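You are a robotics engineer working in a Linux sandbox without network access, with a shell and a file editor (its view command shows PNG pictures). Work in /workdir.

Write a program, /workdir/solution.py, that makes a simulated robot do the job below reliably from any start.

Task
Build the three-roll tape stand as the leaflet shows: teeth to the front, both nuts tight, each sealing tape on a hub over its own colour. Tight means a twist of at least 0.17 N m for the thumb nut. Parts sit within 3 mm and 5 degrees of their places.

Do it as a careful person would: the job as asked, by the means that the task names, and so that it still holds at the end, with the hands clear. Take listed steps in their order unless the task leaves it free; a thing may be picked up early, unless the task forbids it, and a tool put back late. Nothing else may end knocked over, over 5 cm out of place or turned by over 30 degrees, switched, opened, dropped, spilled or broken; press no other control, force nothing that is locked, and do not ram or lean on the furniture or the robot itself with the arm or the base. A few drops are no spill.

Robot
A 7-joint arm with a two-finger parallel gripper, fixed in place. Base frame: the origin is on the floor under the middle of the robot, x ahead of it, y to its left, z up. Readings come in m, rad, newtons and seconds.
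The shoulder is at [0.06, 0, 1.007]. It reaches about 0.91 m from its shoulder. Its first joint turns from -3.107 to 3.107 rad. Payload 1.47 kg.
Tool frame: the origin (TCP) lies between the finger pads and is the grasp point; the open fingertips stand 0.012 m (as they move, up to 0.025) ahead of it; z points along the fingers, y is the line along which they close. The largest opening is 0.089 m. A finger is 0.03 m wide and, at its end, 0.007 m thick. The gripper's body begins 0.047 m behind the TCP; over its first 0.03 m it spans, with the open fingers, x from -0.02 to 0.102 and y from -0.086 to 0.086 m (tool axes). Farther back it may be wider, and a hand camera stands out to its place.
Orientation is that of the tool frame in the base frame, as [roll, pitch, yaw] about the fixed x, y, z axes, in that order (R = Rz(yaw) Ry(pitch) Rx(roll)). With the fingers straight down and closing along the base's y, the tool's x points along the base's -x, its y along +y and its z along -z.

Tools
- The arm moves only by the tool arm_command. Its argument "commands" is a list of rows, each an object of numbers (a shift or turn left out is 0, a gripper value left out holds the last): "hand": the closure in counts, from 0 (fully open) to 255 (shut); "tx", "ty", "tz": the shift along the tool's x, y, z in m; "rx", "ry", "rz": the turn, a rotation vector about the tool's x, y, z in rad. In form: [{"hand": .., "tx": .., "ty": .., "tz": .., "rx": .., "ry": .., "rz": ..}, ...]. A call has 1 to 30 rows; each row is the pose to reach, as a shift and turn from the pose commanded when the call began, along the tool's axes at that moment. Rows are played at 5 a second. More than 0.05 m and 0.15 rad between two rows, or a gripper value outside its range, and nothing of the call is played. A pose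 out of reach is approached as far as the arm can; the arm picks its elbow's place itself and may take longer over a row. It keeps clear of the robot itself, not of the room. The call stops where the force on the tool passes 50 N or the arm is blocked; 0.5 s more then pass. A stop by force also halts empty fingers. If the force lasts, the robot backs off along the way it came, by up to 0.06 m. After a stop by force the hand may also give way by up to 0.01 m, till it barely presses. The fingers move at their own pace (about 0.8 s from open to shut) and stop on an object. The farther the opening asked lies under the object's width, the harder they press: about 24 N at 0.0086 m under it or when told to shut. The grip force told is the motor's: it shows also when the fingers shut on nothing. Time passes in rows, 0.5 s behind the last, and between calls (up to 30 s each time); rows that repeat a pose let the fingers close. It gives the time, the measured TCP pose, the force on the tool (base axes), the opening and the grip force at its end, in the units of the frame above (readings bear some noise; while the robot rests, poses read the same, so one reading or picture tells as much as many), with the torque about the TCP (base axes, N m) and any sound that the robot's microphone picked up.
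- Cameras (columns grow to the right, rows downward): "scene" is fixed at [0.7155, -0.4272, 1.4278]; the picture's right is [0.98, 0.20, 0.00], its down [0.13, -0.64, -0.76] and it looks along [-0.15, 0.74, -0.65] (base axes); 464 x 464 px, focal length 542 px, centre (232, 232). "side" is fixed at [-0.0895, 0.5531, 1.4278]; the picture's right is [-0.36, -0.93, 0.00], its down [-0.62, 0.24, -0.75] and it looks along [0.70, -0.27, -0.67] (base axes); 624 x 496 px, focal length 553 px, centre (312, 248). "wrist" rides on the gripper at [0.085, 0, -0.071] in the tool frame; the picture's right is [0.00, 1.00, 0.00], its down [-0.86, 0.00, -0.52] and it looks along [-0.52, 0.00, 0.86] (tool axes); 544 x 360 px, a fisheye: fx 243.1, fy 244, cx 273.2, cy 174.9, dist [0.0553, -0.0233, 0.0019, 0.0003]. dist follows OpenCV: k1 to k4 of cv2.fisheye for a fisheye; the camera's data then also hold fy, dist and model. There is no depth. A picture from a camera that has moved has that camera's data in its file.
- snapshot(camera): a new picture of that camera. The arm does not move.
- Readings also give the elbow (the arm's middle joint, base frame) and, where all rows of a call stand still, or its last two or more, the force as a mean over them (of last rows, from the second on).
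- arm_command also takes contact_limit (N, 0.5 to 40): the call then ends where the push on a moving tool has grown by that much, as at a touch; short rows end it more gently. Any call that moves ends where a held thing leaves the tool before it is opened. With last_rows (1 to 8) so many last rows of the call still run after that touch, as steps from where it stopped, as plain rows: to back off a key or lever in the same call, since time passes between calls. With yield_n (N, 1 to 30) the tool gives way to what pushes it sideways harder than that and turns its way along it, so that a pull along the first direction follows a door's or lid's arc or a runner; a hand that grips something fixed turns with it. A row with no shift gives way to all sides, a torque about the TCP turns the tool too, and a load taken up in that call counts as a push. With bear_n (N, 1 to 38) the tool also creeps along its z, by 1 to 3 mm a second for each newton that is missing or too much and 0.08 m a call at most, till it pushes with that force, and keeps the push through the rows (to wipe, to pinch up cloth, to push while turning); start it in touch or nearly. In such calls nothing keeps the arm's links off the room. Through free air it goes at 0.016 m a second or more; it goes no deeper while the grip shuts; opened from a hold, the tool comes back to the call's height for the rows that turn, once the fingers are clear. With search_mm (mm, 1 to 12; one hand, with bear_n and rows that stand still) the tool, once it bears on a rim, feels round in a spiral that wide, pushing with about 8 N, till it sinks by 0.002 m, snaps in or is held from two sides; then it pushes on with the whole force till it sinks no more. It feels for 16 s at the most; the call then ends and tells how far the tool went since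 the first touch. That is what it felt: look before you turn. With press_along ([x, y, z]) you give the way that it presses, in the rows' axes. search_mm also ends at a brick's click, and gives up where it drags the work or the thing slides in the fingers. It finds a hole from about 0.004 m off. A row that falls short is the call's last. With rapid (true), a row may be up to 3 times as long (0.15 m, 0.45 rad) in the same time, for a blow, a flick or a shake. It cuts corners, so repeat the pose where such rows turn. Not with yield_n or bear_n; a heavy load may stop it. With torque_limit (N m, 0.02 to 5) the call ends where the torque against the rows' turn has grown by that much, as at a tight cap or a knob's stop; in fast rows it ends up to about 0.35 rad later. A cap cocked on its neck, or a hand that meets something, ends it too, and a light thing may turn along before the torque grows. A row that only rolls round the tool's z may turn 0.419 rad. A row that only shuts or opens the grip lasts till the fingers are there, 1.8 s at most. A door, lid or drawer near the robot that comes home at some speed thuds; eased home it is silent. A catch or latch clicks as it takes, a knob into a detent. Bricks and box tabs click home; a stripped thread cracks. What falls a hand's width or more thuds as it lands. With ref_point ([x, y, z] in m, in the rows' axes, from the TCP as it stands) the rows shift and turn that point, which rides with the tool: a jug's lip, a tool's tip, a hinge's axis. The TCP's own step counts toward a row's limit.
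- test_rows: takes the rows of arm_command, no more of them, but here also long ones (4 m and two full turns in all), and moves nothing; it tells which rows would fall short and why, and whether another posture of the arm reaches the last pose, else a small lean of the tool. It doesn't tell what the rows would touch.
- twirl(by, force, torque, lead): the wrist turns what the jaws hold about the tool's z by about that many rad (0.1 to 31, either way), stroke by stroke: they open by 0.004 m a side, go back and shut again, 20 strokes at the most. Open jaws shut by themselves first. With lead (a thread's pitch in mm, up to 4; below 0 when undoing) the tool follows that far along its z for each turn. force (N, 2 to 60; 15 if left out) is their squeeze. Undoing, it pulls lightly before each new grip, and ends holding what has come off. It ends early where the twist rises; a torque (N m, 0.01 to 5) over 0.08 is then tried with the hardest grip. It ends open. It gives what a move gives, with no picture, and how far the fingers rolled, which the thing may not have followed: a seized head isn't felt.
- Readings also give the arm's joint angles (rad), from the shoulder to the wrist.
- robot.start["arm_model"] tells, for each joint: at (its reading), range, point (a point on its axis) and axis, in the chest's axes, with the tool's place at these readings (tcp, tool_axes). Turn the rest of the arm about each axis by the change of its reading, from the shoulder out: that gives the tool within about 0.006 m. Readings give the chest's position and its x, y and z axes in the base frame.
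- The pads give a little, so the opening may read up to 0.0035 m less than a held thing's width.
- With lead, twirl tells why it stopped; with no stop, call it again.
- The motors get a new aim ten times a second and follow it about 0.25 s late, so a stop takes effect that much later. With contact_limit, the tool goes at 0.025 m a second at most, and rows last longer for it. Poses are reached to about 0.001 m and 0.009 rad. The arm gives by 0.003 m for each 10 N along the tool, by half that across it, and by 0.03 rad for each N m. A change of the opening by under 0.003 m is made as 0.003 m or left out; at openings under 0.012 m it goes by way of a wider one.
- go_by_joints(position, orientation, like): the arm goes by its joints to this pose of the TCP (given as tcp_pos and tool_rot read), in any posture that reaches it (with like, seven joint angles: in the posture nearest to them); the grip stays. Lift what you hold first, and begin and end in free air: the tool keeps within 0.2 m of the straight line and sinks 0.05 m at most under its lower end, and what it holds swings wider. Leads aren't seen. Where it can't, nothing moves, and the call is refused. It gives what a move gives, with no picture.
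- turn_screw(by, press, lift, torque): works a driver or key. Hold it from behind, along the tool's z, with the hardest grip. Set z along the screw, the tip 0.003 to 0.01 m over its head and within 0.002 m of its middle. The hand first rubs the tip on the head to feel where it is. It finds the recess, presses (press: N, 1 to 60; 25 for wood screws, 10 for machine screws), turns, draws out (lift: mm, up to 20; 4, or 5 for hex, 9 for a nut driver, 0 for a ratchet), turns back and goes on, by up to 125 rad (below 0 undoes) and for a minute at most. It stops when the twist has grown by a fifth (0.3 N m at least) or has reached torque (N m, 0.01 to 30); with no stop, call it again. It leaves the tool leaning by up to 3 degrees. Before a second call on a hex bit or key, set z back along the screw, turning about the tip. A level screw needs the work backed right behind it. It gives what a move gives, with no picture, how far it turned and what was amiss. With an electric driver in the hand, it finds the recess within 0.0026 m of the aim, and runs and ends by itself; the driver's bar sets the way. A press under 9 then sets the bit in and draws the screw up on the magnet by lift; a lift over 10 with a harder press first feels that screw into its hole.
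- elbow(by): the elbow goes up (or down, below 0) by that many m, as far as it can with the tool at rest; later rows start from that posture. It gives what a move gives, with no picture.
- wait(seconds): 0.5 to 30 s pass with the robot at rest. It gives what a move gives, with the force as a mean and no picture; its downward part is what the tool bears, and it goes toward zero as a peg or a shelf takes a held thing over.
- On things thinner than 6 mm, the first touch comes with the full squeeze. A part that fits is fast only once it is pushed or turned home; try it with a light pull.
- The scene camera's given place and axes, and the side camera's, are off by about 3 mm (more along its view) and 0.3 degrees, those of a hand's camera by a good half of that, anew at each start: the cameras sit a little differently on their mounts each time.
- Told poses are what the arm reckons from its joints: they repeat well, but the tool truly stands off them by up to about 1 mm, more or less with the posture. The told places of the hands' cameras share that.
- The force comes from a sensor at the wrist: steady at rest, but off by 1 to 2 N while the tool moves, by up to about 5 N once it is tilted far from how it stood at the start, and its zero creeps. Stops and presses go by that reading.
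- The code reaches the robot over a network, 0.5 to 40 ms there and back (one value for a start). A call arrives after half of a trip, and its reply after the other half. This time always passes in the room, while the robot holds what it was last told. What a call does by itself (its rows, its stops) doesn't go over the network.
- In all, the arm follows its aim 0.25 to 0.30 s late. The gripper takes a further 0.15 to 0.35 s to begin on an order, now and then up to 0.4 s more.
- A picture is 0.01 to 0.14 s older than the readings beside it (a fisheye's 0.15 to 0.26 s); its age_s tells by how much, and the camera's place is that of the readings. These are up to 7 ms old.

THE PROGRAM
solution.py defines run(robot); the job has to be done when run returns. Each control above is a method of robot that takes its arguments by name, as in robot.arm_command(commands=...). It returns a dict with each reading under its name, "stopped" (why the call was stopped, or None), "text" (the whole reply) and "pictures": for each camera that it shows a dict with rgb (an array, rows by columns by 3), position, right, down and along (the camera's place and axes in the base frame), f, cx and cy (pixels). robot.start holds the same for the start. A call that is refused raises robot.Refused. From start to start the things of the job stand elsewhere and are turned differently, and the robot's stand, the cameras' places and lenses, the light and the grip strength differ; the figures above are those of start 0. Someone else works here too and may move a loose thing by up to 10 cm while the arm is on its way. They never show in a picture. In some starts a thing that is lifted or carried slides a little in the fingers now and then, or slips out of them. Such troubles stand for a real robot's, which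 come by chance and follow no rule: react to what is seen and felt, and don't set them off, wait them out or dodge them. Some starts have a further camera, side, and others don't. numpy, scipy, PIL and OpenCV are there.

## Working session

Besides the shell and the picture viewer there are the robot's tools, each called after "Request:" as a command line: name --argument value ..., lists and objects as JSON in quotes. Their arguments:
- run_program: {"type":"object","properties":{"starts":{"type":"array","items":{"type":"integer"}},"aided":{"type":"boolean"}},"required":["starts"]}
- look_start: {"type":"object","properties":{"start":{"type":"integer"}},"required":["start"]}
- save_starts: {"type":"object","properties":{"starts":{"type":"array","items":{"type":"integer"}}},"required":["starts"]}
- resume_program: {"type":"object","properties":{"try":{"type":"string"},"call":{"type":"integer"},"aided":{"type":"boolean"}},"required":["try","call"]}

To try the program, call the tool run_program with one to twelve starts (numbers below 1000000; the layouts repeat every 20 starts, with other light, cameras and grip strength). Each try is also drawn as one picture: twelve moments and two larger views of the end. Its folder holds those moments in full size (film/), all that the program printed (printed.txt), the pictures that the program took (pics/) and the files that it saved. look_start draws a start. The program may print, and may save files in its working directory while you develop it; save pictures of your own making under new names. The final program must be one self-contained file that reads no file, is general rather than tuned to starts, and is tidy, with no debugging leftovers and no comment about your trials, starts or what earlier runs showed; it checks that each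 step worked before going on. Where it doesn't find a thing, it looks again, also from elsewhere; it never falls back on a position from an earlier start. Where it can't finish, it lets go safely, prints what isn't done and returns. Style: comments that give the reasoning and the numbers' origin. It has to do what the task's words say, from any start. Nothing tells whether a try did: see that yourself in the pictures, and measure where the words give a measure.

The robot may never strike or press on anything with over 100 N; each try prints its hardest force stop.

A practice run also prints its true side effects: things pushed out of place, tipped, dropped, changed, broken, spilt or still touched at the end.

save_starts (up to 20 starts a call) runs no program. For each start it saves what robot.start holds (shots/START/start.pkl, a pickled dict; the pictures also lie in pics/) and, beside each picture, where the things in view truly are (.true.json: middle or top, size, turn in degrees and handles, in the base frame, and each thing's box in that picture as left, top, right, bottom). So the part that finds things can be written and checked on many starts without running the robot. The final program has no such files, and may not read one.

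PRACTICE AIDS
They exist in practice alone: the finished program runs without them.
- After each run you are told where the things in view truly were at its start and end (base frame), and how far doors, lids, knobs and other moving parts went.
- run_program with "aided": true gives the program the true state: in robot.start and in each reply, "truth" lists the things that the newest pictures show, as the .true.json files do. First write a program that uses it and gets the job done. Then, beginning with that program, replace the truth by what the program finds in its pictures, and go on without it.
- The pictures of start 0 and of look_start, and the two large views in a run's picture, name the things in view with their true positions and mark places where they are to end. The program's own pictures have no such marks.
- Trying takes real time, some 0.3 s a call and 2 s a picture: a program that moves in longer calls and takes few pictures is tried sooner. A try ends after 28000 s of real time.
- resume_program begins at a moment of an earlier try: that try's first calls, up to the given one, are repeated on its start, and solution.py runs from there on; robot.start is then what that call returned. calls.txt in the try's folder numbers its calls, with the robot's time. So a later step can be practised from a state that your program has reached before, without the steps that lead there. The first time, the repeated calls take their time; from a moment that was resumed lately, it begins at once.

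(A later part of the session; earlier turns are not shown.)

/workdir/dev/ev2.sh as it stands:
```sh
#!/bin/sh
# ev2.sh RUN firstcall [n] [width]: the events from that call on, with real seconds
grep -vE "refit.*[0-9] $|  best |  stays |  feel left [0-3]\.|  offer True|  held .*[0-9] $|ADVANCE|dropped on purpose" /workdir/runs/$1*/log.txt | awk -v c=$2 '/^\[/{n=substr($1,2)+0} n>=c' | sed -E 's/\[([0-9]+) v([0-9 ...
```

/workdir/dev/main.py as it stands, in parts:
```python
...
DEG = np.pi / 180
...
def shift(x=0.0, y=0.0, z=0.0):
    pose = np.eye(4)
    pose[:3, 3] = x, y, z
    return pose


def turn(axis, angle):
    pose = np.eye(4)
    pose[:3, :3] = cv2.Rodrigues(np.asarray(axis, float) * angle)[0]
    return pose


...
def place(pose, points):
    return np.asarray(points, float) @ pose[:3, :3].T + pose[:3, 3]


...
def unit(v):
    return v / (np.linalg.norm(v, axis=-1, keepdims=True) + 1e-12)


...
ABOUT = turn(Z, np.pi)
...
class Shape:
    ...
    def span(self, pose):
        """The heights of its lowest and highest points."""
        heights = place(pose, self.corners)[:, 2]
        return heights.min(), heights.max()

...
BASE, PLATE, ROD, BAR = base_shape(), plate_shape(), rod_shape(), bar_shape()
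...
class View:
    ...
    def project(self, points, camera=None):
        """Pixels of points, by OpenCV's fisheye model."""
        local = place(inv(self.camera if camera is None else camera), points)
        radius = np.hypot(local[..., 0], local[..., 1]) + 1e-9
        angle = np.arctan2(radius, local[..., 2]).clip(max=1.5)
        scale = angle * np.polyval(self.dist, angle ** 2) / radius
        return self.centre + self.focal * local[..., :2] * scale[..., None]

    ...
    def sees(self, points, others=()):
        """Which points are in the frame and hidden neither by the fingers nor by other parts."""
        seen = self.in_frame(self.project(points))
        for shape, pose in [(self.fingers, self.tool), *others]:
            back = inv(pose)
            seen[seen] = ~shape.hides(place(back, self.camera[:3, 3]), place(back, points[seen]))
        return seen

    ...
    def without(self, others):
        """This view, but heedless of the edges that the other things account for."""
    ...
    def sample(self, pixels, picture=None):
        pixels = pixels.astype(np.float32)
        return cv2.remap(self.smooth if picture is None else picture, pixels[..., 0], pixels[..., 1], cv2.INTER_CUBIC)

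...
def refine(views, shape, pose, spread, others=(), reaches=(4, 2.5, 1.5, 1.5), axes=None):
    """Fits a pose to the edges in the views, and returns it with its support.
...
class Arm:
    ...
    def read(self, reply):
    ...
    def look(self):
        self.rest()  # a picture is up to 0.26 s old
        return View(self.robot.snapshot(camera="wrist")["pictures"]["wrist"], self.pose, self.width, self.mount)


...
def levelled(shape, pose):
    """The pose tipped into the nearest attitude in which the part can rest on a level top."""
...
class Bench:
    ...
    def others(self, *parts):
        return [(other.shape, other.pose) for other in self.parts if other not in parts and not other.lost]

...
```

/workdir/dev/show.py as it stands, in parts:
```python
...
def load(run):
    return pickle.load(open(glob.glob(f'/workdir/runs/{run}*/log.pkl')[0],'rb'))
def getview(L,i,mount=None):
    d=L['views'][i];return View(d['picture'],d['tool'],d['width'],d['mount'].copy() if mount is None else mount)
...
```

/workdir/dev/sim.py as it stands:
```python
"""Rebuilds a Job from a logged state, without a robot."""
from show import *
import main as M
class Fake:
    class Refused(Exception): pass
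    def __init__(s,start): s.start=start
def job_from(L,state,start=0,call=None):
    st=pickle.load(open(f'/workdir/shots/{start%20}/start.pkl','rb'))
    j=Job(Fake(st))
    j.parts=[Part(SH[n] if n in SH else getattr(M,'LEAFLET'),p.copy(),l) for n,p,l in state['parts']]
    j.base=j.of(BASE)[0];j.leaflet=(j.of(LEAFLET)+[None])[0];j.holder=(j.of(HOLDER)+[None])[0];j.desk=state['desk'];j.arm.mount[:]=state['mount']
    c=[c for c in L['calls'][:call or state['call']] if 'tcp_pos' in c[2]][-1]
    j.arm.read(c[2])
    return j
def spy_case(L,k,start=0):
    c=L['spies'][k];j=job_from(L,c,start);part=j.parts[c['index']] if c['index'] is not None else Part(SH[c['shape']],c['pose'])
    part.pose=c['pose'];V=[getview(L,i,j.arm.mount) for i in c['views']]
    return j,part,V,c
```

Request:
run_program --starts '[127,128,129,130,131,132,133,134]' --aided true

```text
start 127: the program ran to its end; ended at 321 s after 181 calls; force stops 0; side effects: none; picture: runs/039_start127/film.png
truly, at the start (base frame, m): tape stand base middle [0.562, 0.301, 0.769], turned 132.0 degrees; cheek plate middle [0.362, 0.558, 0.764], turned -56.0 degrees; cheek plate middle [0.382, 0.528, 0.764], turned -56.0 degrees; cheek plate middle [0.403, 0.498, 0.764], turned 124.0 degrees; cheek plate middle [0.423, 0.469, 0.764], turned -56.0 degrees; sealing tape middle [0.7, 0.08, 0.767], turned -45.0 degrees; roll hub middle [0.584, 0.069, 0.756], turned -45.0 degrees; sealing tape middle [0.764, 0.143, 0.767], turned -45.0 degrees; roll hub middle [0.648, 0.132, 0.756], turned -45.0 degrees; sealing tape middle [0.636, 0.016, 0.767], turned -45.0 degrees; roll hub middle [0.711, 0.196, 0.756], turned -45.0 degrees; guide rod middle [0.296, 0.398, 0.75], turned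 -46.0 degrees; tear bar middle [0.261, 0.364, 0.754], turned -46.0 degrees; thumb nut middle [0.462, 0.218, 0.737], turned -163.0 degrees; thumb nut middle [0.409, 0.166, 0.737], turned -14.0 degrees; roll holder middle [0.68, 0.1, 0.742], turned -45.0 degrees
truly, at the end (base frame, m): tape stand base middle [0.562, 0.301, 0.769], turned 132.0 degrees; cheek plate middle [0.362, 0.558, 0.764], turned -56.0 degrees; cheek plate middle [0.382, 0.528, 0.764], turned -56.0 degrees; cheek plate middle [0.403, 0.498, 0.764], turned 124.0 degrees; cheek plate middle [0.423, 0.469, 0.764], turned -56.0 degrees; sealing tape middle [0.7, 0.08, 0.767], turned -45.0 degrees; roll hub middle [0.584, 0.069, 0.756], turned -45.0 degrees; sealing tape middle [0.764, 0.143, 0.767], turned -45.0 degrees; roll hub middle [0.648, 0.132, 0.756], turned -45.0 degrees; sealing tape middle [0.636, 0.016, 0.767], turned -45.0 degrees; roll hub middle [0.711, 0.196, 0.756], turned -45.0 degrees; guide rod middle [0.295, 0.398, 0.75], turned -47.0 degrees; tear bar middle [0.599, 0.335, 0.788], turned -48.0 degrees; thumb nut middle [0.462, 0.218, 0.737], turned -163.0 degrees; thumb nut middle [0.409, 0.166, 0.737], turned -14.0 degrees; tape stand leaflet middle [0.676, 0.507, 0.863], turned -44.0 degrees
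The tape stand is built.

start 128: the program ran to its end; ended at 2171 s after 803 calls; force stops 0; side effects: none; picture: runs/039_start128/film.png
truly, at the start (base frame, m): tape stand base middle [0.693, 0.268, 0.769], turned 157.0 degrees; cheek plate middle [0.439, 0.504, 0.764], turned -49.0 degrees; cheek plate middle [0.463, 0.477, 0.764], turned -49.0 degrees; cheek plate middle [0.487, 0.45, 0.764], turned 131.0 degrees; cheek plate middle [0.51, 0.422, 0.764], turned -49.0 degrees; sealing tape middle [0.829, 0.03, 0.767], turned -52.0 degrees; roll hub middle [0.713, 0.033, 0.756], turned -52.0 degrees; sealing tape middle [0.9, 0.085, 0.767], turned -52.0 degrees; roll hub middle [0.784, 0.088, 0.756], turned -52.0 degrees; sealing tape middle [0.758, -0.025, 0.767], turned -52.0 degrees; roll hub middle [0.855, 0.143, 0.756], turned -52.0 degrees; guide rod middle [0.395, 0.353, 0.75], turned -50.0 degrees; tear bar middle [0.357, 0.321, 0.754], turned -50.0 degrees; thumb nut middle [0.5, 0.219, 0.737], turned -22.0 degrees; thumb nut middle [0.534, 0.179, 0.737], turned 141.0 degrees
truly, at the end (base frame, m): tape stand base middle [0.637, 0.234, 0.769], turned 118.0 degrees; cheek plate middle [0.436, 0.505, 0.764], turned -48.0 degrees; cheek plate middle [0.46, 0.478, 0.764], turned -48.0 degrees; cheek plate middle [0.484, 0.452, 0.764], turned 132.0 degrees; cheek plate middle [0.508, 0.425, 0.764], turned -48.0 degrees; sealing tape middle [0.829, 0.03, 0.767], turned -52.0 degrees; roll hub middle [0.713, 0.033, 0.756], turned -52.0 degrees; sealing tape middle [0.9, 0.085, 0.767], turned -52.0 degrees; roll hub middle [0.784, 0.088, 0.756], turned -52.0 degrees; sealing tape middle [0.758, -0.025, 0.767], turned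 -52.0 degrees; roll hub middle [0.855, 0.143, 0.756], turned -52.0 degrees; guide rod middle [0.395, 0.353, 0.75], turned -50.0 degrees; tear bar middle [0.651, 0.377, 0.734], turned 159.0 degrees; thumb nut middle [0.5, 0.219, 0.737], turned -22.0 degrees; thumb nut middle [0.534, 0.179, 0.737], turned 141.0 degrees; cheek holder middle [0.472, 0.465, 0.737], turned -48.0 degrees
FAILED TimeoutError('real time cap')
TimeoutError: real time cap

start 129: the program ran to its end; ended at 351 s after 212 calls; force stops 0; side effects: none; picture: runs/039_start129/film.png
truly, at the start (base frame, m): tape stand base middle [0.541, 0.394, 0.769], turned -114.0 degrees; cheek plate middle [0.354, 0.641, 0.764], turned -38.0 degrees; cheek plate middle [0.382, 0.618, 0.764], turned -38.0 degrees; cheek plate middle [0.41, 0.596, 0.764], turned 142.0 degrees; cheek plate middle [0.439, 0.574, 0.764], turned -38.0 degrees; sealing tape middle [0.727, 0.206, 0.767], turned -45.0 degrees; roll hub middle [0.611, 0.195, 0.756], turned -45.0 degrees; sealing tape middle [0.791, 0.27, 0.767], turned -45.0 degrees; roll hub middle [0.675, 0.259, 0.756], turned -45.0 degrees; sealing tape middle [0.663, 0.143, 0.767], turned -45.0 degrees; roll hub middle [0.738, 0.322, 0.756], turned -45.0 degrees; guide rod middle [0.236, 0.498, 0.75], turned -39.0 degrees; tear bar middle [0.205, 0.459, 0.754], turned -39.0 degrees; thumb nut middle [0.394, 0.279, 0.737], turned 119.0 degrees; thumb nut middle [0.46, 0.249, 0.737], turned -39.0 degrees; bar holder middle [0.219, 0.476, 0.74], turned -39.0 degrees
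truly, at the end (base frame, m): tape stand base middle [0.541, 0.394, 0.769], turned -114.0 degrees; cheek plate middle [0.354, 0.641, 0.764], turned -38.0 degrees; cheek plate middle [0.382, 0.618, 0.764], turned -38.0 degrees; cheek plate middle [0.41, 0.596, 0.764], turned 142.0 degrees; cheek plate middle [0.439, 0.574, 0.764], turned -38.0 degrees; sealing tape middle [0.727, 0.206, 0.767], turned -45.0 degrees; roll hub middle [0.611, 0.195, 0.756], turned -45.0 degrees; sealing tape middle [0.791, 0.27, 0.767], turned -45.0 degrees; roll hub middle [0.675, 0.259, 0.756], turned -45.0 degrees; sealing tape middle [0.663, 0.143, 0.767], turned -45.0 degrees; roll hub middle [0.738, 0.322, 0.756], turned -45.0 degrees; guide rod middle [0.236, 0.498, 0.75], turned -39.0 degrees; tear bar middle [0.496, 0.415, 0.796], turned -115.0 degrees; thumb nut middle [0.394, 0.279, 0.737], turned 119.0 degrees; thumb nut middle [0.46, 0.249, 0.737], turned -39.0 degrees; tape stand leaflet middle [0.753, 0.552, 0.863], turned -48.0 degrees
The tape stand is built.

start 130: the program ran to its end; ended at 556 s after 281 calls; force stops 0; side effects: none; picture: runs/039_start130/film.png
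truly, at the start (base frame, m): tape stand base middle [0.428, 0.291, 0.769], turned -39.0 degrees; cheek plate middle [0.279, 0.528, 0.764], turned -41.0 degrees; cheek plate middle [0.306, 0.505, 0.764], turned -41.0 degrees; cheek plate middle [0.333, 0.481, 0.764], turned 139.0 degrees; cheek plate middle [0.361, 0.458, 0.764], turned -41.0 degrees; sealing tape middle [0.593, 0.078, 0.767], turned -39.0 degrees; roll hub middle [0.479, 0.056, 0.756], turned -39.0 degrees; sealing tape middle [0.65, 0.148, 0.767], turned -39.0 degrees; roll hub middle [0.536, 0.125, 0.756], turned -39.0 degrees; sealing tape middle [0.536, 0.009, 0.767], turned -39.0 degrees; roll hub middle [0.593, 0.195, 0.756], turned -39.0 degrees; guide rod middle [0.177, 0.428, 0.75], turned -32.0 degrees; tear bar middle [0.151, 0.386, 0.754], turned -32.0 degrees; thumb nut middle [0.343, 0.148, 0.737], turned 78.0 degrees; thumb nut middle [0.406, 0.152, 0.737], turned 149.0 degrees; bar holder middle [0.163, 0.404, 0.74], turned -32.0 degrees
truly, at the end (base frame, m): tape stand base middle [0.428, 0.291, 0.769], turned -39.0 degrees; cheek plate middle [0.279, 0.528, 0.764], turned -41.0 degrees; cheek plate middle [0.306, 0.505, 0.764], turned -41.0 degrees; cheek plate middle [0.333, 0.481, 0.764], turned 139.0 degrees; cheek plate middle [0.361, 0.458, 0.764], turned -41.0 degrees; sealing tape middle [0.593, 0.078, 0.767], turned -39.0 degrees; roll hub middle [0.479, 0.056, 0.756], turned -39.0 degrees; sealing tape middle [0.65, 0.148, 0.767], turned -39.0 degrees; roll hub middle [0.536, 0.125, 0.756], turned -39.0 degrees; sealing tape middle [0.536, 0.009, 0.767], turned -39.0 degrees; roll hub middle [0.593, 0.195, 0.756], turned -39.0 degrees; guide rod middle [0.177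, 0.428, 0.75], turned -32.0 degrees; tear bar middle [0.397, 0.252, 0.796], turned -39.0 degrees; thumb nut middle [0.343, 0.148, 0.737], turned 78.0 degrees; thumb nut middle [0.382, 0.122, 0.737], turned 170.0 degrees; cheek holder middle [0.32, 0.493, 0.737], turned -41.0 degrees
The tape stand is built.

start 131: the program ran to its end; ended at 725 s after 333 calls; force stops 0; side effects: none; picture: runs/039_start131/film.png
truly, at the start (base frame, m): tape stand base middle [0.509, -0.191, 0.769], turned 128.0 degrees; cheek plate middle [0.567, 0.099, 0.764], turned -104.0 degrees; cheek plate middle [0.558, 0.064, 0.764], turned -104.0 degrees; cheek plate middle [0.549, 0.029, 0.764], turned 76.0 degrees; cheek plate middle [0.54, -0.005, 0.764], turned -104.0 degrees; sealing tape middle [0.47, -0.441, 0.767], turned -93.0 degrees; roll hub middle [0.384, -0.362, 0.756], turned -93.0 degrees; sealing tape middle [0.56, -0.446, 0.767], turned -93.0 degrees; roll hub middle [0.474, -0.367, 0.756], turned -93.0 degrees; sealing tape middle [0.38, -0.436, 0.767], turned -93.0 degrees; roll hub middle [0.564, -0.372, 0.756], turned -93.0 degrees; guide rod middle [0.35, 0.094, 0.75], turned -86.0 degrees; tear bar middle [0.301, 0.091, 0.754], turned -86.0 degrees; thumb nut middle [0.309, -0.06, 0.737], turned 130.0 degrees; thumb nut middle [0.353, -0.171, 0.737], turned -21.0 degrees; roll holder middle [0.472, -0.413, 0.742], turned -93.0 degrees
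truly, at the end (base frame, m): tape stand base middle [0.509, -0.191, 0.769], turned 129.0 degrees; cheek plate middle [0.567, 0.099, 0.764], turned -104.0 degrees; cheek plate middle [0.558, 0.064, 0.764], turned -104.0 degrees; cheek plate middle [0.549, 0.029, 0.764], turned 76.0 degrees; cheek plate middle [0.54, -0.005, 0.764], turned -104.0 degrees; sealing tape middle [0.47, -0.441, 0.767], turned -93.0 degrees; roll hub middle [0.384, -0.362, 0.756], turned -93.0 degrees; sealing tape middle [0.56, -0.446, 0.767], turned -93.0 degrees; roll hub middle [0.474, -0.367, 0.756], turned -93.0 degrees; sealing tape middle [0.38, -0.436, 0.767], turned -93.0 degrees; roll hub middle [0.564, -0.372, 0.756], turned -93.0 degrees; guide rod middle [0.35, 0.094, 0.75], turned -86.0 degrees; tear bar middle [0.547, -0.159, 0.796], turned 128.0 degrees; thumb nut middle [0.309, -0.06, 0.737], turned 130.0 degrees; thumb nut middle [0.353, -0.171, 0.737], turned -21.0 degrees; roll holder middle [0.472, -0.413, 0.742], turned -93.0 degrees
truly, parts that move: teal mailer right inner wall turns from 90 (shut) to 0 (open) degrees: 0 at the start, 0 to 0 on the way, 0 at the end
The tape stand is built.

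start 132: the program ran to its end; ended at 2151 s after 757 calls; force stops 0; side effects: none; picture: runs/039_start132/film.png
truly, at the start (base frame, m): tape stand base middle [0.5, 0.292, 0.769], turned 159.0 degrees; cheek plate middle [0.28, 0.545, 0.764], turned -49.0 degrees; cheek plate middle [0.304, 0.518, 0.764], turned -49.0 degrees; cheek plate middle [0.327, 0.491, 0.764], turned 131.0 degrees; cheek plate middle [0.351, 0.464, 0.764], turned -49.0 degrees; sealing tape middle [0.62, 0.03, 0.767], turned -50.0 degrees; roll hub middle [0.504, 0.029, 0.756], turned -50.0 degrees; sealing tape middle [0.689, 0.087, 0.767], turned -50.0 degrees; roll hub middle [0.573, 0.087, 0.756], turned -50.0 degrees; sealing tape middle [0.551, -0.028, 0.767], turned -50.0 degrees; roll hub middle [0.642, 0.144, 0.756], turned -50.0 degrees; guide rod middle [0.212, 0.416, 0.75], turned -49.0 degrees; tear bar middle [0.175, 0.384, 0.754], turned -49.0 degrees; thumb nut middle [0.293, 0.225, 0.737], turned 117.0 degrees; thumb nut middle [0.421, 0.171, 0.737], turned 76.0 degrees; tape stand leaflet middle [0.659, 0.479, 0.863], turned -48.0 degrees
truly, at the end (base frame, m): tape stand base middle [0.5, 0.292, 0.769], turned 159.0 degrees; cheek plate middle [0.28, 0.545, 0.764], turned -49.0 degrees; cheek plate middle [0.304, 0.518, 0.764], turned -49.0 degrees; cheek plate middle [0.327, 0.491, 0.764], turned 131.0 degrees; cheek plate middle [0.351, 0.464, 0.764], turned -49.0 degrees; sealing tape middle [0.62, 0.03, 0.767], turned -50.0 degrees; roll hub middle [0.504, 0.029, 0.756], turned -50.0 degrees; sealing tape middle [0.689, 0.087, 0.767], turned -50.0 degrees; roll hub middle [0.573, 0.087, 0.756], turned -50.0 degrees; sealing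 tape middle [0.551, -0.028, 0.767], turned -50.0 degrees; roll hub middle [0.642, 0.144, 0.756], turned -50.0 degrees; guide rod middle [0.212, 0.416, 0.75], turned -49.0 degrees; tear bar middle [0.269, 0.285, 0.734], turned -148.0 degrees; thumb nut middle [0.293, 0.225, 0.737], turned 117.0 degrees; thumb nut middle [0.421, 0.171, 0.737], turned 76.0 degrees; bar holder middle [0.191, 0.398, 0.74], turned -49.0 degrees
FAILED TimeoutError('real time cap')
TimeoutError: real time cap

start 133: the program ran to its end; ended at 1522 s after 622 calls; force stops 0; side effects: none; picture: runs/039_start133/film.png
truly, at the start (base frame, m): tape stand base middle [0.543, 0.347, 0.769], turned 44.0 degrees; cheek plate middle [0.307, 0.552, 0.764], turned -20.0 degrees; cheek plate middle [0.341, 0.54, 0.764], turned -20.0 degrees; cheek plate middle [0.374, 0.528, 0.764], turned 160.0 degrees; cheek plate middle [0.408, 0.516, 0.764], turned -20.0 degrees; sealing tape middle [0.686, 0.097, 0.767], turned -48.0 degrees; roll hub middle [0.569, 0.091, 0.756], turned -48.0 degrees; sealing tape middle [0.752, 0.157, 0.767], turned -48.0 degrees; roll hub middle [0.636, 0.151, 0.756], turned -48.0 degrees; sealing tape middle [0.619, 0.036, 0.767], turned -48.0 degrees; roll hub middle [0.702, 0.212, 0.756], turned -48.0 degrees; guide rod middle [0.226, 0.454, 0.75], turned -42.0 degrees; tear bar middle [0.193, 0.417, 0.754], turned -42.0 degrees; thumb nut middle [0.349, 0.35, 0.737], turned 171.0 degrees; thumb nut middle [0.436, 0.247, 0.737], turned 105.0 degrees; roll holder middle [0.667, 0.117, 0.742], turned -48.0 degrees
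truly, at the end (base frame, m): tape stand base middle [0.547, 0.327, 0.769], turned 95.0 degrees; cheek plate middle [0.307, 0.552, 0.764], turned -20.0 degrees; cheek plate middle [0.341, 0.54, 0.764], turned -20.0 degrees; cheek plate middle [0.374, 0.528, 0.764], turned 160.0 degrees; cheek plate middle [0.408, 0.516, 0.764], turned -20.0 degrees; sealing tape middle [0.686, 0.097, 0.767], turned -48.0 degrees; roll hub middle [0.569, 0.091, 0.756], turned -48.0 degrees; sealing tape middle [0.752, 0.157, 0.767], turned -48.0 degrees; roll hub middle [0.636, 0.151, 0.756], turned -48.0 degrees; sealing tape middle [0.619, 0.036, 0.767], turned -48.0 degrees; roll hub middle [0.702, 0.212, 0.756], turned -48.0 degrees; guide rod middle [0.226, 0.454, 0.75], turned -42.0 degrees; tear bar middle [0.059, 0.154, 0.054], turned 146.0 degrees; thumb nut middle [0.349, 0.35, 0.737], turned 171.0 degrees; thumb nut middle [0.433, 0.217, 0.737], turned 68.0 degrees; bar holder middle [0.207, 0.433, 0.74], turned -42.0 degrees
truly, parts that move: teal mailer right front ear turns from 90 (shut) to 0 (open) degrees: -0 at the start, -0 to -0 on the way, -0 at the end
FAILED TimeoutError('real time cap')
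TimeoutError: real time cap

start 134: the program ran to its end; ended at 426 s after 228 calls; force stops 0; side effects: none; picture: runs/039_start134/film.png
truly, at the start (base frame, m): tape stand base middle [0.568, 0.231, 0.769], turned -55.0 degrees; cheek plate middle [0.414, 0.479, 0.764], turned -38.0 degrees; cheek plate middle [0.442, 0.457, 0.764], turned -38.0 degrees; cheek plate middle [0.47, 0.434, 0.764], turned 142.0 degrees; cheek plate middle [0.498, 0.412, 0.764], turned -38.0 degrees; sealing tape middle [0.764, 0.083, 0.767], turned -46.0 degrees; roll hub middle [0.648, 0.074, 0.756], turned -46.0 degrees; sealing tape middle [0.829, 0.146, 0.767], turned -46.0 degrees; roll hub middle [0.712, 0.137, 0.756], turned -46.0 degrees; sealing tape middle [0.699, 0.021, 0.767], turned -46.0 degrees; roll hub middle [0.777, 0.199, 0.756], turned -46.0 degrees; guide rod middle [0.324, 0.371, 0.75], turned -54.0 degrees; tear bar middle [0.284, 0.342, 0.754], turned -54.0 degrees; thumb nut middle [0.491, 0.076, 0.737], turned 58.0 degrees; thumb nut middle [0.55, 0.061, 0.737], turned -45.0 degrees; roll holder middle [0.744, 0.103, 0.742], turned -46.0 degrees
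truly, at the end (base frame, m): tape stand base middle [0.568, 0.23, 0.769], turned -55.0 degrees; cheek plate middle [0.414, 0.479, 0.764], turned -38.0 degrees; cheek plate middle [0.442, 0.457, 0.764], turned -38.0 degrees; cheek plate middle [0.47, 0.434, 0.764], turned 142.0 degrees; cheek plate middle [0.498, 0.412, 0.764], turned -38.0 degrees; sealing tape middle [0.764, 0.083, 0.767], turned -46.0 degrees; roll hub middle [0.648, 0.074, 0.756], turned -46.0 degrees; sealing tape middle [0.829, 0.146, 0.767], turned -46.0 degrees; roll hub middle [0.712, 0.137, 0.756], turned -46.0 degrees; sealing tape middle [0.699, 0.021, 0.767], turned -46.0 degrees; roll hub middle [0.777, 0.199, 0.756], turned -46.0 degrees; guide rod middle [0.324, 0.371, 0.75], turned -54.0 degrees; tear bar middle [0.527, 0.202, 0.788], turned 125.0 degrees; thumb nut middle [0.488, 0.071, 0.737], turned 57.0 degrees; thumb nut middle [0.55, 0.061, 0.737], turned -45.0 degrees; roll holder middle [0.744, 0.103, 0.742], turned -46.0 degrees
The tape stand is built.
```

```bash
cd /workdir/dev; f() { echo "= $1"; sh ev2.sh $1 $2 200 125 | grep -v "None$" | grep -v REFUSED | head -$3; }; f 039_start127 70 6; f 039_start134 70 8; f 039_start128 100 14;  f 039_start132 70 12; f 039_start133 100 12
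```

```text
= 039_start127
75 v14 254s spy 4 r 400 thumb nut [461 218 737] up [0, 0, 1] 0.65 err [-1 0 0] tilt 0
75 v14 268s spy 5 r 400 thumb nut [408 166 737] up [0, 0, 1] 0.63 err [-1 0 0] tilt 0
76 v14 275s choose tear bar ('cost 0.0 w20 lean 25/25 room 5.1', [598, 335, 788], [0, 0, 1])
101 v17 295s DROP tear bar f 0.54 [443 339 864]
120 v20 309s GONE tear bar 3 0.04/0.06 [ 0 0 5 -4 -6 2] err [ 65 21 124] tilt 158
120 v20 481s spy 6 r 160 tear bar [410 322 731] up [0, 0, 1] 0.64 err [0 1 5] tilt 158
= 039_start134
75 v14 254s spy 4 r 400 thumb nut [491 75 737] up [0, 0, 1] 0.65 err [ 0 -1 0] tilt 0
75 v14 267s spy 5 r 400 thumb nut [550 61 737] up [0, 0, 1] 0.63 err [-0 -0 0] tilt 0
76 v14 274s choose tear bar ('cost 0.0 w20 lean 25/25 room 5.3', [527, 202, 787], [0, 0, 1])
92 v17 287s held tear bar [-1.5 -0.6 3.3 5 27.4 -7.2] 0.74 w20.0 err [-1 -0 -4] tilt 1 SLID
98 v17 291s DROP tear bar f 0.88 [491 204 874]
117 v20 306s GONE tear bar 3 0.08/0.09 [ 1 -1 0 -21 6 -9] err [ 55 19 120] tilt 158
117 v20 479s spy 6 r 160 tear bar [471 181 734] up [0, 0, 1] 0.66 err [-1 -2 8] tilt 158
118 v20 487s choose tear bar ('cost 0.6 w20 lean 0/0 room 1.7', [527, 202, 787], [0, 0, 1])
= 039_start128
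103 v18 283s spy 7 r 160 base [641 245 729] up [0, 0, 1] 0.75 err [ 1 -0 -0] tilt 0
103 v18 283s spy 6 r 160 base [641 245 729] up [0, 0, 1] 0.75 err [ 1 -0 -0] tilt 0
104 v18 285s choose base ('cost 0.0 w29 lean 0/0 room 18.1', [637, 224, 729], [0, 0, 1])
131 v22 310s spy 9 r 160 base [638 233 729] up [0, 0, 1] 0.75 err [ 1 -1 -0] tilt 0
131 v22 310s spy 8 r 160 base [638 233 729] up [0, 0, 1] 0.75 err [ 1 -1 -0] tilt 0
132 v22 311s choose tear bar ('cost 0.0 w20 lean 25/25 room 4.8', [682, 257, 787], [0, 0, 1])
155 v25 332s DROP tear bar f 1.08 [692 264 871]
175 v28 347s GONE tear bar 3 0.08/0.11 [ 3 0 3 40 17 -13] err [-84 -41 124] tilt 158
175 v28 505s spy 10 r 160 tear bar [769 301 739] up [0, -0.37, -0.93] 0.63 err [ 1 0 -2] tilt 158
190 v31 606s spy 11 r 100 tear bar [769 300 740] up [0, -0.37, -0.93] 0.62 err [ 1 -0 -1] tilt 158
199 v31 643s RAKE tear bar True [769 300 740] [-82 86 0]
216 v34 656s GONE tear bar 3 0.17/0.21 [ 0 -2 2 -96 -37 -32] err [-50 36 -1] tilt 158
216 v34 763s spy 12 r 160 tear bar [737 350 740] up [0, -0.37, -0.93] 0.63 err [ 1 -1 -1] tilt 158
224 v34 798s RAKE tear bar True [737 350 740] [-44 39 0]
= 039_start132
77 v14 251s spy 4 r 400 thumb nut [422 172 737] up [0, 0, 1] 0.60 err [1 1 0] tilt 0
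77 v14 265s spy 5 r 400 thumb nut [293 226 737] up [0, 0, 1] 0.57 err [0 1 0] tilt 0
78 v14 272s choose tear bar ('cost 0.0 w20 lean 25/25 room 5.2', [518, 340, 788], [0, 0, 1])
99 v17 288s DROP tear bar f 0.48 [336 369 861]
117 v20 301s GONE tear bar 3 0.09/0.12 [ 3 1 8 -8 5 -11] err [-10 12 124] tilt 158
117 v20 475s spy 6 r 160 tear bar [389 350 741] up [0, -0.37, -0.93] 0.66 err [ 0 0 -0] tilt 158
125 v20 500s RAKE tear bar True [389 350 741] [ -7 -18 0]
150 v23 535s RAKE tear bar True [382 333 741] [10 16 0]
167 v26 671s spy 7 r 160 tear bar [393 353 741] up [0, -0.37, -0.93] 0.66 err [ 0 0 -1] tilt 158
175 v26 706s RAKE tear bar True [393 353 741] [ -7 -18 0]
191 v29 793s spy 8 r 160 tear bar [384 331 741] up [0, -0.37, -0.93] 0.68 err [ 0 0 -0] tilt 158
199 v29 821s RAKE tear bar True [384 331 741] [ 7 18 0]
= 039_start133
105 v18 305s spy 7 r 160 base [536 308 726] up [0, 0, 1] 0.80 err [-1 -0 -3] tilt 0
105 v18 305s spy 6 r 160 base [536 308 726] up [0, 0, 1] 0.80 err [-1 -0 -3] tilt 0
106 v18 309s choose base ('cost 0.0 w29 lean 0/0 room 17.9', [542, 337, 726], [0, 0, 1])
133 v22 339s spy 9 r 160 base [546 327 726] up [0, 0, 1] 0.80 err [-1 -0 -3] tilt 0
133 v22 339s spy 8 r 160 base [546 327 726] up [0, 0, 1] 0.80 err [-1 -0 -3] tilt 0
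134 v22 341s choose tear bar ('cost 0.0 w20 lean 25/25 room 5.0', [596, 331, 784], [0, 0, 1])
NEWKEY 153 arm_command heard thud, thud
155 v25 357s DROP tear bar f 0.03 [210 395 899]
175 v28 377s GONE tear bar 3 0.05/0.07 [ -1 1 10 22 -18 -14] err [152 258 802] tilt 0
175 v28 516s spy 10 r 160 tear bar [ 43 444 735] up [0, 1, 0] 0.23 err [-11 295 680] tilt 0
200 v31 782s spy 11 r 300 tear bar [475 322 756] up [0.12, 0.94, -0.33] 0.34 err [409 167 699] tilt 0
215 v34 848s spy 12 r 100 tear bar [463 309 735] up [0, 1, 0] 0.25 err [412 156 680] tilt 0
```

```bash
cd /workdir/dev; export OMP_NUM_THREADS=1; python t38.py 039_start127 6 a > o1.txt & python t38.py 039_start134 6 b;  wait; cat o1.txt; cat > t40.py <<'EOF'
from sim import *
ims=[]
for run,k in (('039_start127',6),('039_start134',6),('038_start120',8),('038_start126',13)):
    L=load(run);j,part,V,c=spy_case(L,k,int(run.split('start')[1]));p=c['found'][0];row=[]
    for v in V:
        a,b=v.project(place(p,[(-40,0,8),(40,0,8)]));d=unit(b-a);m=(a+b)/2;sc=2.2
        A=np.array([[d[0],d[1],0],[-d[1],d[0],0]])*sc;A[:,2]=np.array([220,55])-A[:,:2]@m
        row.append(cv2.warpAffine((v.rgb[:,:,::-1]*1.3).clip(0,255).astype(np.uint8),A,(440,110),flags=cv2.INTER_CUBIC))
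    ims.append(np.hstack(row))
cv2.imwrite('/workdir/v/a.png',np.vstack(ims))
EOF
python t40.py
```

```text
039_start134 6 free [469. 181. 740.] [ 0.    0.31 -0.95] 0.68 0.0 low -7.2
039_start134 6 free [469. 181. 740.] [ 0.    0.31 -0.95] 0.68 0.0 low -7.1
039_start134 6 level [471. 181. 742.] [ 0.  0. -1.] 0.67 0.0 low -3.5
039_start134 6 level [471. 181. 734.] [-0.  0.  1.] 0.66 1.0 low 4.4
039_start134 6 level [469. 181. 740.] [-0.   -0.37 -0.93] 0.64 1.0 low -0.4
039_start134 6 free [471. 181. 733.] [0.   0.06 1.  ] 0.62 1.0 low 3.2
039_start127 6 level [410. 322. 731.] [ 0. -0.  1.] 0.64 1.0 low 1.4
039_start127 6 level [410. 322. 731.] [ 0. -0.  1.] 0.64 1.0 low 1.8
039_start127 6 free [410. 322. 732.] [ 0.   -0.07  1.  ] 0.59 1.0 low 1.4
039_start127 6 level [414. 315. 728.] [-0. -0.  1.] 0.59 1.0 low -1.9
039_start127 6 level [415. 315. 730.] [ 0. -0.  1.] 0.58 0.0 low 0.6
039_start127 6 free [408. 320. 734.] [-0.    0.49  0.87] 0.57 1.0 low -0.9
```

View /workdir/v/a.png

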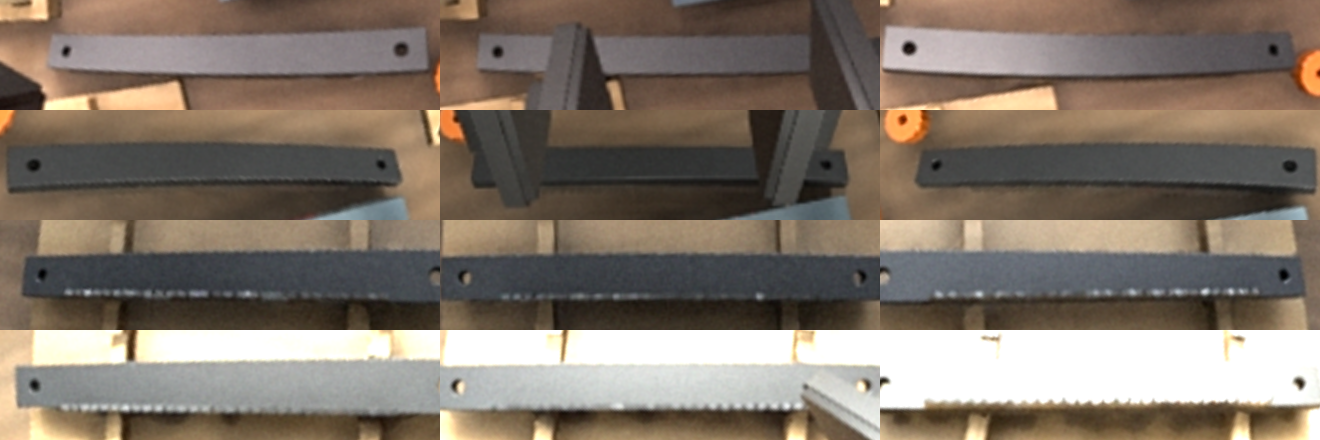

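```bash
cd /workdir/dev; export OMP_NUM_THREADS=1; grep -h "spy [0-9]* r 400 thumb nut" ../runs/0[23]*/log.txt | sed -E 's/.*up (\[[^]]*\]).*/\1/; s/-0.0/0.0/g' | sort | uniq -c; cat > t41.py <<'EOF'
"""upright or upside down? both hypotheses for each look at a bar"""
from sim import *
import sys
FL=shift(0,2.2,11.2)@ABOUT@turn(X,-158*DEG)
def sparkle(V,p):
    out=[]
    for v in V:
        x=np.arange(-68,68,.5);P=place(p,np.c_[x,0*x-9.1,0*x+14.3]);ok=v.sees(P)
        if ok.sum()<80: continue
        u=v.project(P);d=unit(u[-1]-u[0]);n=d[::-1]*(1,-1)
        S=np.array([v.sample((u+k*n)[None])[0].mean(1) for k in (-1,0,1,)])
        hp=abs(S-cv2.blur(S,(21,1)))/(cv2.blur(S,(21,1))+25)
        out.append(np.median(hp[:,ok],axis=1).max())
    return np.round(out,3)
for run in sys.argv[1:]:
    L=load(run);n=0
    for k,c in enumerate(L['spies']):
        if c['shape']!='tear bar' or 'found' not in c or c['radius']==300 or abs(c['found'][0][2,2])<.8 or c['found'][1]<.4: continue
        j,part,V,c=spy_case(L,k,int(run.split('start')[1]));p=c['found'][0];o=j.others(part);W=[v.without(o) for v in V]
        t=[t for d in [x[2] for x in L['calls'][:c['call']] if x[0]=='snapshot'][-3:] for t in d.get('truth',[]) if t['name']=='tear bar'][-1]
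        R={True:[],False:[]}
        for q in (p,p@ABOUT,p@FL,p@FL@ABOUT,p@ABOUT@FL):
            q=refine(W,BAR,q,(4,4,4,.1,.1,.1),o)[0] if abs(p[2,0])>.05 else q
            q,s=refine(W,BAR,levelled(BAR,q) if abs(p[2,0])<.05 else q,(2,2,2,0,0,.05),o);R[q[2,2]>0].append((s,q))
        u,d=[max(R[b],key=lambda f:f[0]) for b in (True,False)]
        print(run[4:],k,'tilt',t['tilt'],'up %.2f low %.1f'%(u[0],BAR.span(u[1])[0]-j.desk),'down %.2f low %.1f'%(d[0],BAR.span(d[1])[0]-j.desk),sparkle(V,u[1]),flush=True)
        n+=1
        if n>2: break
EOF
python t41.py 038_start120 038_start123 038_start124 038_start125 038_start126 038_start137 > o1.txt & python t41.py 039_start127 039_start128 039_start129 039_start130 039_start131 039_start132 039_start134; wait; cat o1.txt
```

```text
    148 [0.0, 0.0, 1.0]
start127 6 tilt 158 up 0.64 low 1.2 down 0.67 low -1.1 [0.01 0.01 0.01]
start128 10 tilt 158 up 0.39 low -0.2 down 0.63 low -0.9 [0.01 0.06 0.01]
start128 11 tilt 158 up 0.44 low 0.8 down 0.62 low -0.2 [0.02 0.01 0.02]
start128 12 tilt 158 up 0.47 low 1.3 down 0.62 low -0.4 [0.03 0.01 0.01]
start129 6 tilt 0 up 0.65 low -0.0 down 0.60 low -6.2 [0.06 0.11 0.08]
start130 8 tilt 0 up 0.44 low -1.5 down 0.50 low -7.8 [0.04 0.05 0.07]
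start131 6 tilt 180 up 0.52 low 13.5 down 0.65 low 6.7 [0.01 0.01 0.01]
start131 7 tilt 180 up 0.50 low 12.1 down 0.58 low 5.4 [0.01 0.01 0.01]
start131 10 tilt 0 up 0.59 low 16.1 down 0.52 low 8.2 [0.06 0.04 0.05]
start132 6 tilt 158 up 0.53 low 2.2 down 0.66 low 0.1 [0.01 0.01 0.01]
start132 7 tilt 158 up 0.46 low 2.4 down 0.66 low -0.1 [0.02 0.02 0.01]
start132 8 tilt 158 up 0.51 low 2.6 down 0.67 low 0.3 [0.02 0.02 0.01]
start134 6 tilt 158 up 0.66 low 4.7 down 0.67 low -2.6 [0.01 0.01 0.02]
start134 7 tilt 158 up 0.56 low 3.4 down 0.55 low 0.1 [0.01 0.01 0.01]
start120 8 tilt 0 up 0.63 low 17.0 down 0.59 low 9.4 [0.07 0.05 0.09]
start123 7 tilt 158 up 0.41 low 58.7 down 0.63 low 57.9 [0.09 0.01 0.01]
start123 8 tilt 158 up 0.44 low 18.7 down 0.57 low 17.5 [0.01 0.01 0.01]
start123 9 tilt 158 up 0.54 low 16.8 down 0.72 low 16.0 [0.01 0.02 0.03]
start124 8 tilt 9 up 0.55 low -0.9 down 0.56 low -5.7 [0.03 0.03 0.05]
start124 9 tilt 9 up 0.59 low 0.3 down 0.57 low -3.6 [0.05 0.06 0.05]
start125 10 tilt 158 up 0.57 low 3.0 down 0.76 low 0.4 [0.03 0.01 0.02]
start125 11 tilt 158 up 0.52 low 1.9 down 0.52 low -2.0 [0.03 0.01 0.01]
start125 12 tilt 158 up 0.55 low 2.8 down 0.65 low -0.1 [0.03 0.01 0.01]
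start126 13 tilt 0 up 0.49 low 16.0 down 0.55 low 9.4 [0.04 0.05 0.06]
start137 6 tilt 158 up 0.49 low 0.5 down 0.63 low -2.2 [0.01 0.01 0.01]
start137 7 tilt 158 up 0.57 low 16.4 down 0.72 low 14.7 [0.01 0.01 0.02]
start137 8 tilt 158 up 0.60 low 17.0 down 0.73 low 15.3 [0.01 0.02 0.02]
```

```bash
cd /workdir/dev; export OMP_NUM_THREADS=1; cat > t42.py <<'EOF'
from sim import *
import sys
def sparkle(V,p):
    out=[]
    for v in V:
        x=np.arange(-68,68,.5);P=place(p,np.c_[x,0*x-9.1,0*x+14.3]);ok=v.sees(P)
        if ok.sum()<80: continue
        u=v.project(P);d=unit(u[-1]-u[0]);n=d[::-1]*(1,-1)
        S=np.array([v.sample((u+k*n)[None])[0].mean(1) for k in (-1,0,1,)])
        hp=abs(S-cv2.blur(S,(21,1)))/(cv2.blur(S,(21,1))+25)
        out.append(np.median(hp[:,ok],axis=1).max())
    return np.median(out)
R=[]
for f in sorted(glob.glob('/workdir/runs/0[23]*/log.pkl'))[int(sys.argv[1])::2]:
    if int(f.split('/')[-2][:3])<29: continue
    L=pickle.load(open(f,'rb'));F=[x for x in L['fits'] if x['shape']=='tear bar' and len(x['views'])==3]
    if not F: continue
    x=F[0];V=[getview(L,i,x['mount']) for i in x['views']]
    R.append((round(sparkle(V,x['after']),3),round(sparkle(V,x['after']@ABOUT),3)))
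print(sorted(float(r[0]) for r in R));print(sorted(float(r[1]) for r in R))
EOF
python t42.py 0 > o1.txt & python t42.py 1; wait; cat o1.txt
```

```text
[0.01600000075995922, 0.04800000041723251, 0.04800000041723251, 0.04800000041723251, 0.04899999871850014, 0.04899999871850014, 0.05000000074505806, 0.052000001072883606, 0.05299999937415123, 0.05400000140070915, 0.05400000140070915, 0.054999999701976776, 0.0560000017285347, 0.05700000002980232, 0.061000000685453415, 0.06300000101327896, 0.06700000166893005, 0.0689999982714653, 0.07000000029802322, 0.07100000232458115, 0.07400000095367432, 0.07800000160932541, 0.08299999684095383, 0.09600000083446503, 0.1080000028014183]
[0.008999999612569809, 0.009999999776482582, 0.010999999940395355, 0.010999999940395355, 0.012000000104308128, 0.012000000104308128, 0.012000000104308128, 0.012000000104308128, 0.012000000104308128, 0.014000000432133675, 0.014000000432133675, 0.014000000432133675, 0.014000000432133675, 0.014999999664723873, 0.014999999664723873, 0.014999999664723873, 0.01600000075995922, 0.017000000923871994, 0.017999999225139618, 0.017999999225139618, 0.017999999225139618, 0.01899999938905239, 0.01899999938905239, 0.020999999716877937, 0.05900000035762787]
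[0.023000000044703484, 0.03500000014901161, 0.04100000113248825, 0.04600000008940697, 0.04600000008940697, 0.04600000008940697, 0.05000000074505806, 0.05000000074505806, 0.05299999937415123, 0.05299999937415123, 0.05299999937415123, 0.05400000140070915, 0.05400000140070915, 0.054999999701976776, 0.05700000002980232, 0.05900000035762787, 0.05999999865889549, 0.06400000303983688, 0.06400000303983688, 0.06800000369548798, 0.07400000095367432, 0.07400000095367432, 0.07699999958276749, 0.07800000160932541, 0.08699999749660492]
[0.00800000037997961, 0.008999999612569809, 0.008999999612569809, 0.009999999776482582, 0.010999999940395355, 0.010999999940395355, 0.012000000104308128, 0.013000000268220901, 0.013000000268220901, 0.013000000268220901, 0.014000000432133675, 0.014999999664723873, 0.014999999664723873, 0.014999999664723873, 0.017999999225139618, 0.017999999225139618, 0.017999999225139618, 0.017999999225139618, 0.017999999225139618, 0.01899999938905239, 0.019999999552965164, 0.019999999552965164, 0.020999999716877937, 0.023000000044703484, 0.06499999761581421]
```

```bash
cd /workdir/dev; export OMP_NUM_THREADS=1; python - <<'EOF'
s=open('t42.py').read()
s=s.replace("    R.append((round(sparkle(V,x['after']),3),round(sparkle(V,x['after']@ABOUT),3)))","""    a,b=sparkle(V,x['after']),sparkle(V,x['after']@ABOUT)
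    q=[refine(V,BAR,x['after']@l,(2,2,1,0,0,.02))[1] for l in BAR.lookalikes];R.append(round(float(q[0]-q[1]),2))
    if a<.04: print(f,x['views'],'%.3f %.3f'%(a,b),x['after'][:3,3].round(),x['after'][2,:3],np.round(q,2))""")
s=s[:s.index('print(sorted(')]+'print(sorted(R))\n'
open('t42.py','w').write(s)
EOF
python t42.py 0 > o1.txt & python t42.py 1; wait; cat o1.txt
```

```text
/workdir/runs/038_start137/log.pkl [9, 10, 11] 0.016 0.059 [204. 368. 746.] [0. 0. 1.] [0.59 0.58]
[0.01, 0.03, 0.04, 0.05, 0.06, 0.07, 0.07, 0.07, 0.09, 0.1, 0.1, 0.13, 0.14, 0.14, 0.15, 0.16, 0.16, 0.18, 0.19, 0.2, 0.2, 0.2, 0.2, 0.22, 0.24]
/workdir/runs/030_start69/log.pkl [9, 10, 11] 0.023 0.065 [205. 459. 746.] [0. 0. 1.] [0.62 0.62]
/workdir/runs/032_start72/log.pkl [9, 10, 11] 0.035 0.011 [174. 384. 745.] [0. 0. 1.] [0.56 0.44]
[-0.0, 0.02, 0.03, 0.04, 0.05, 0.07, 0.07, 0.07, 0.07, 0.08, 0.08, 0.08, 0.09, 0.1, 0.1, 0.11, 0.12, 0.12, 0.13, 0.14, 0.15, 0.15, 0.16, 0.17, 0.18]
```

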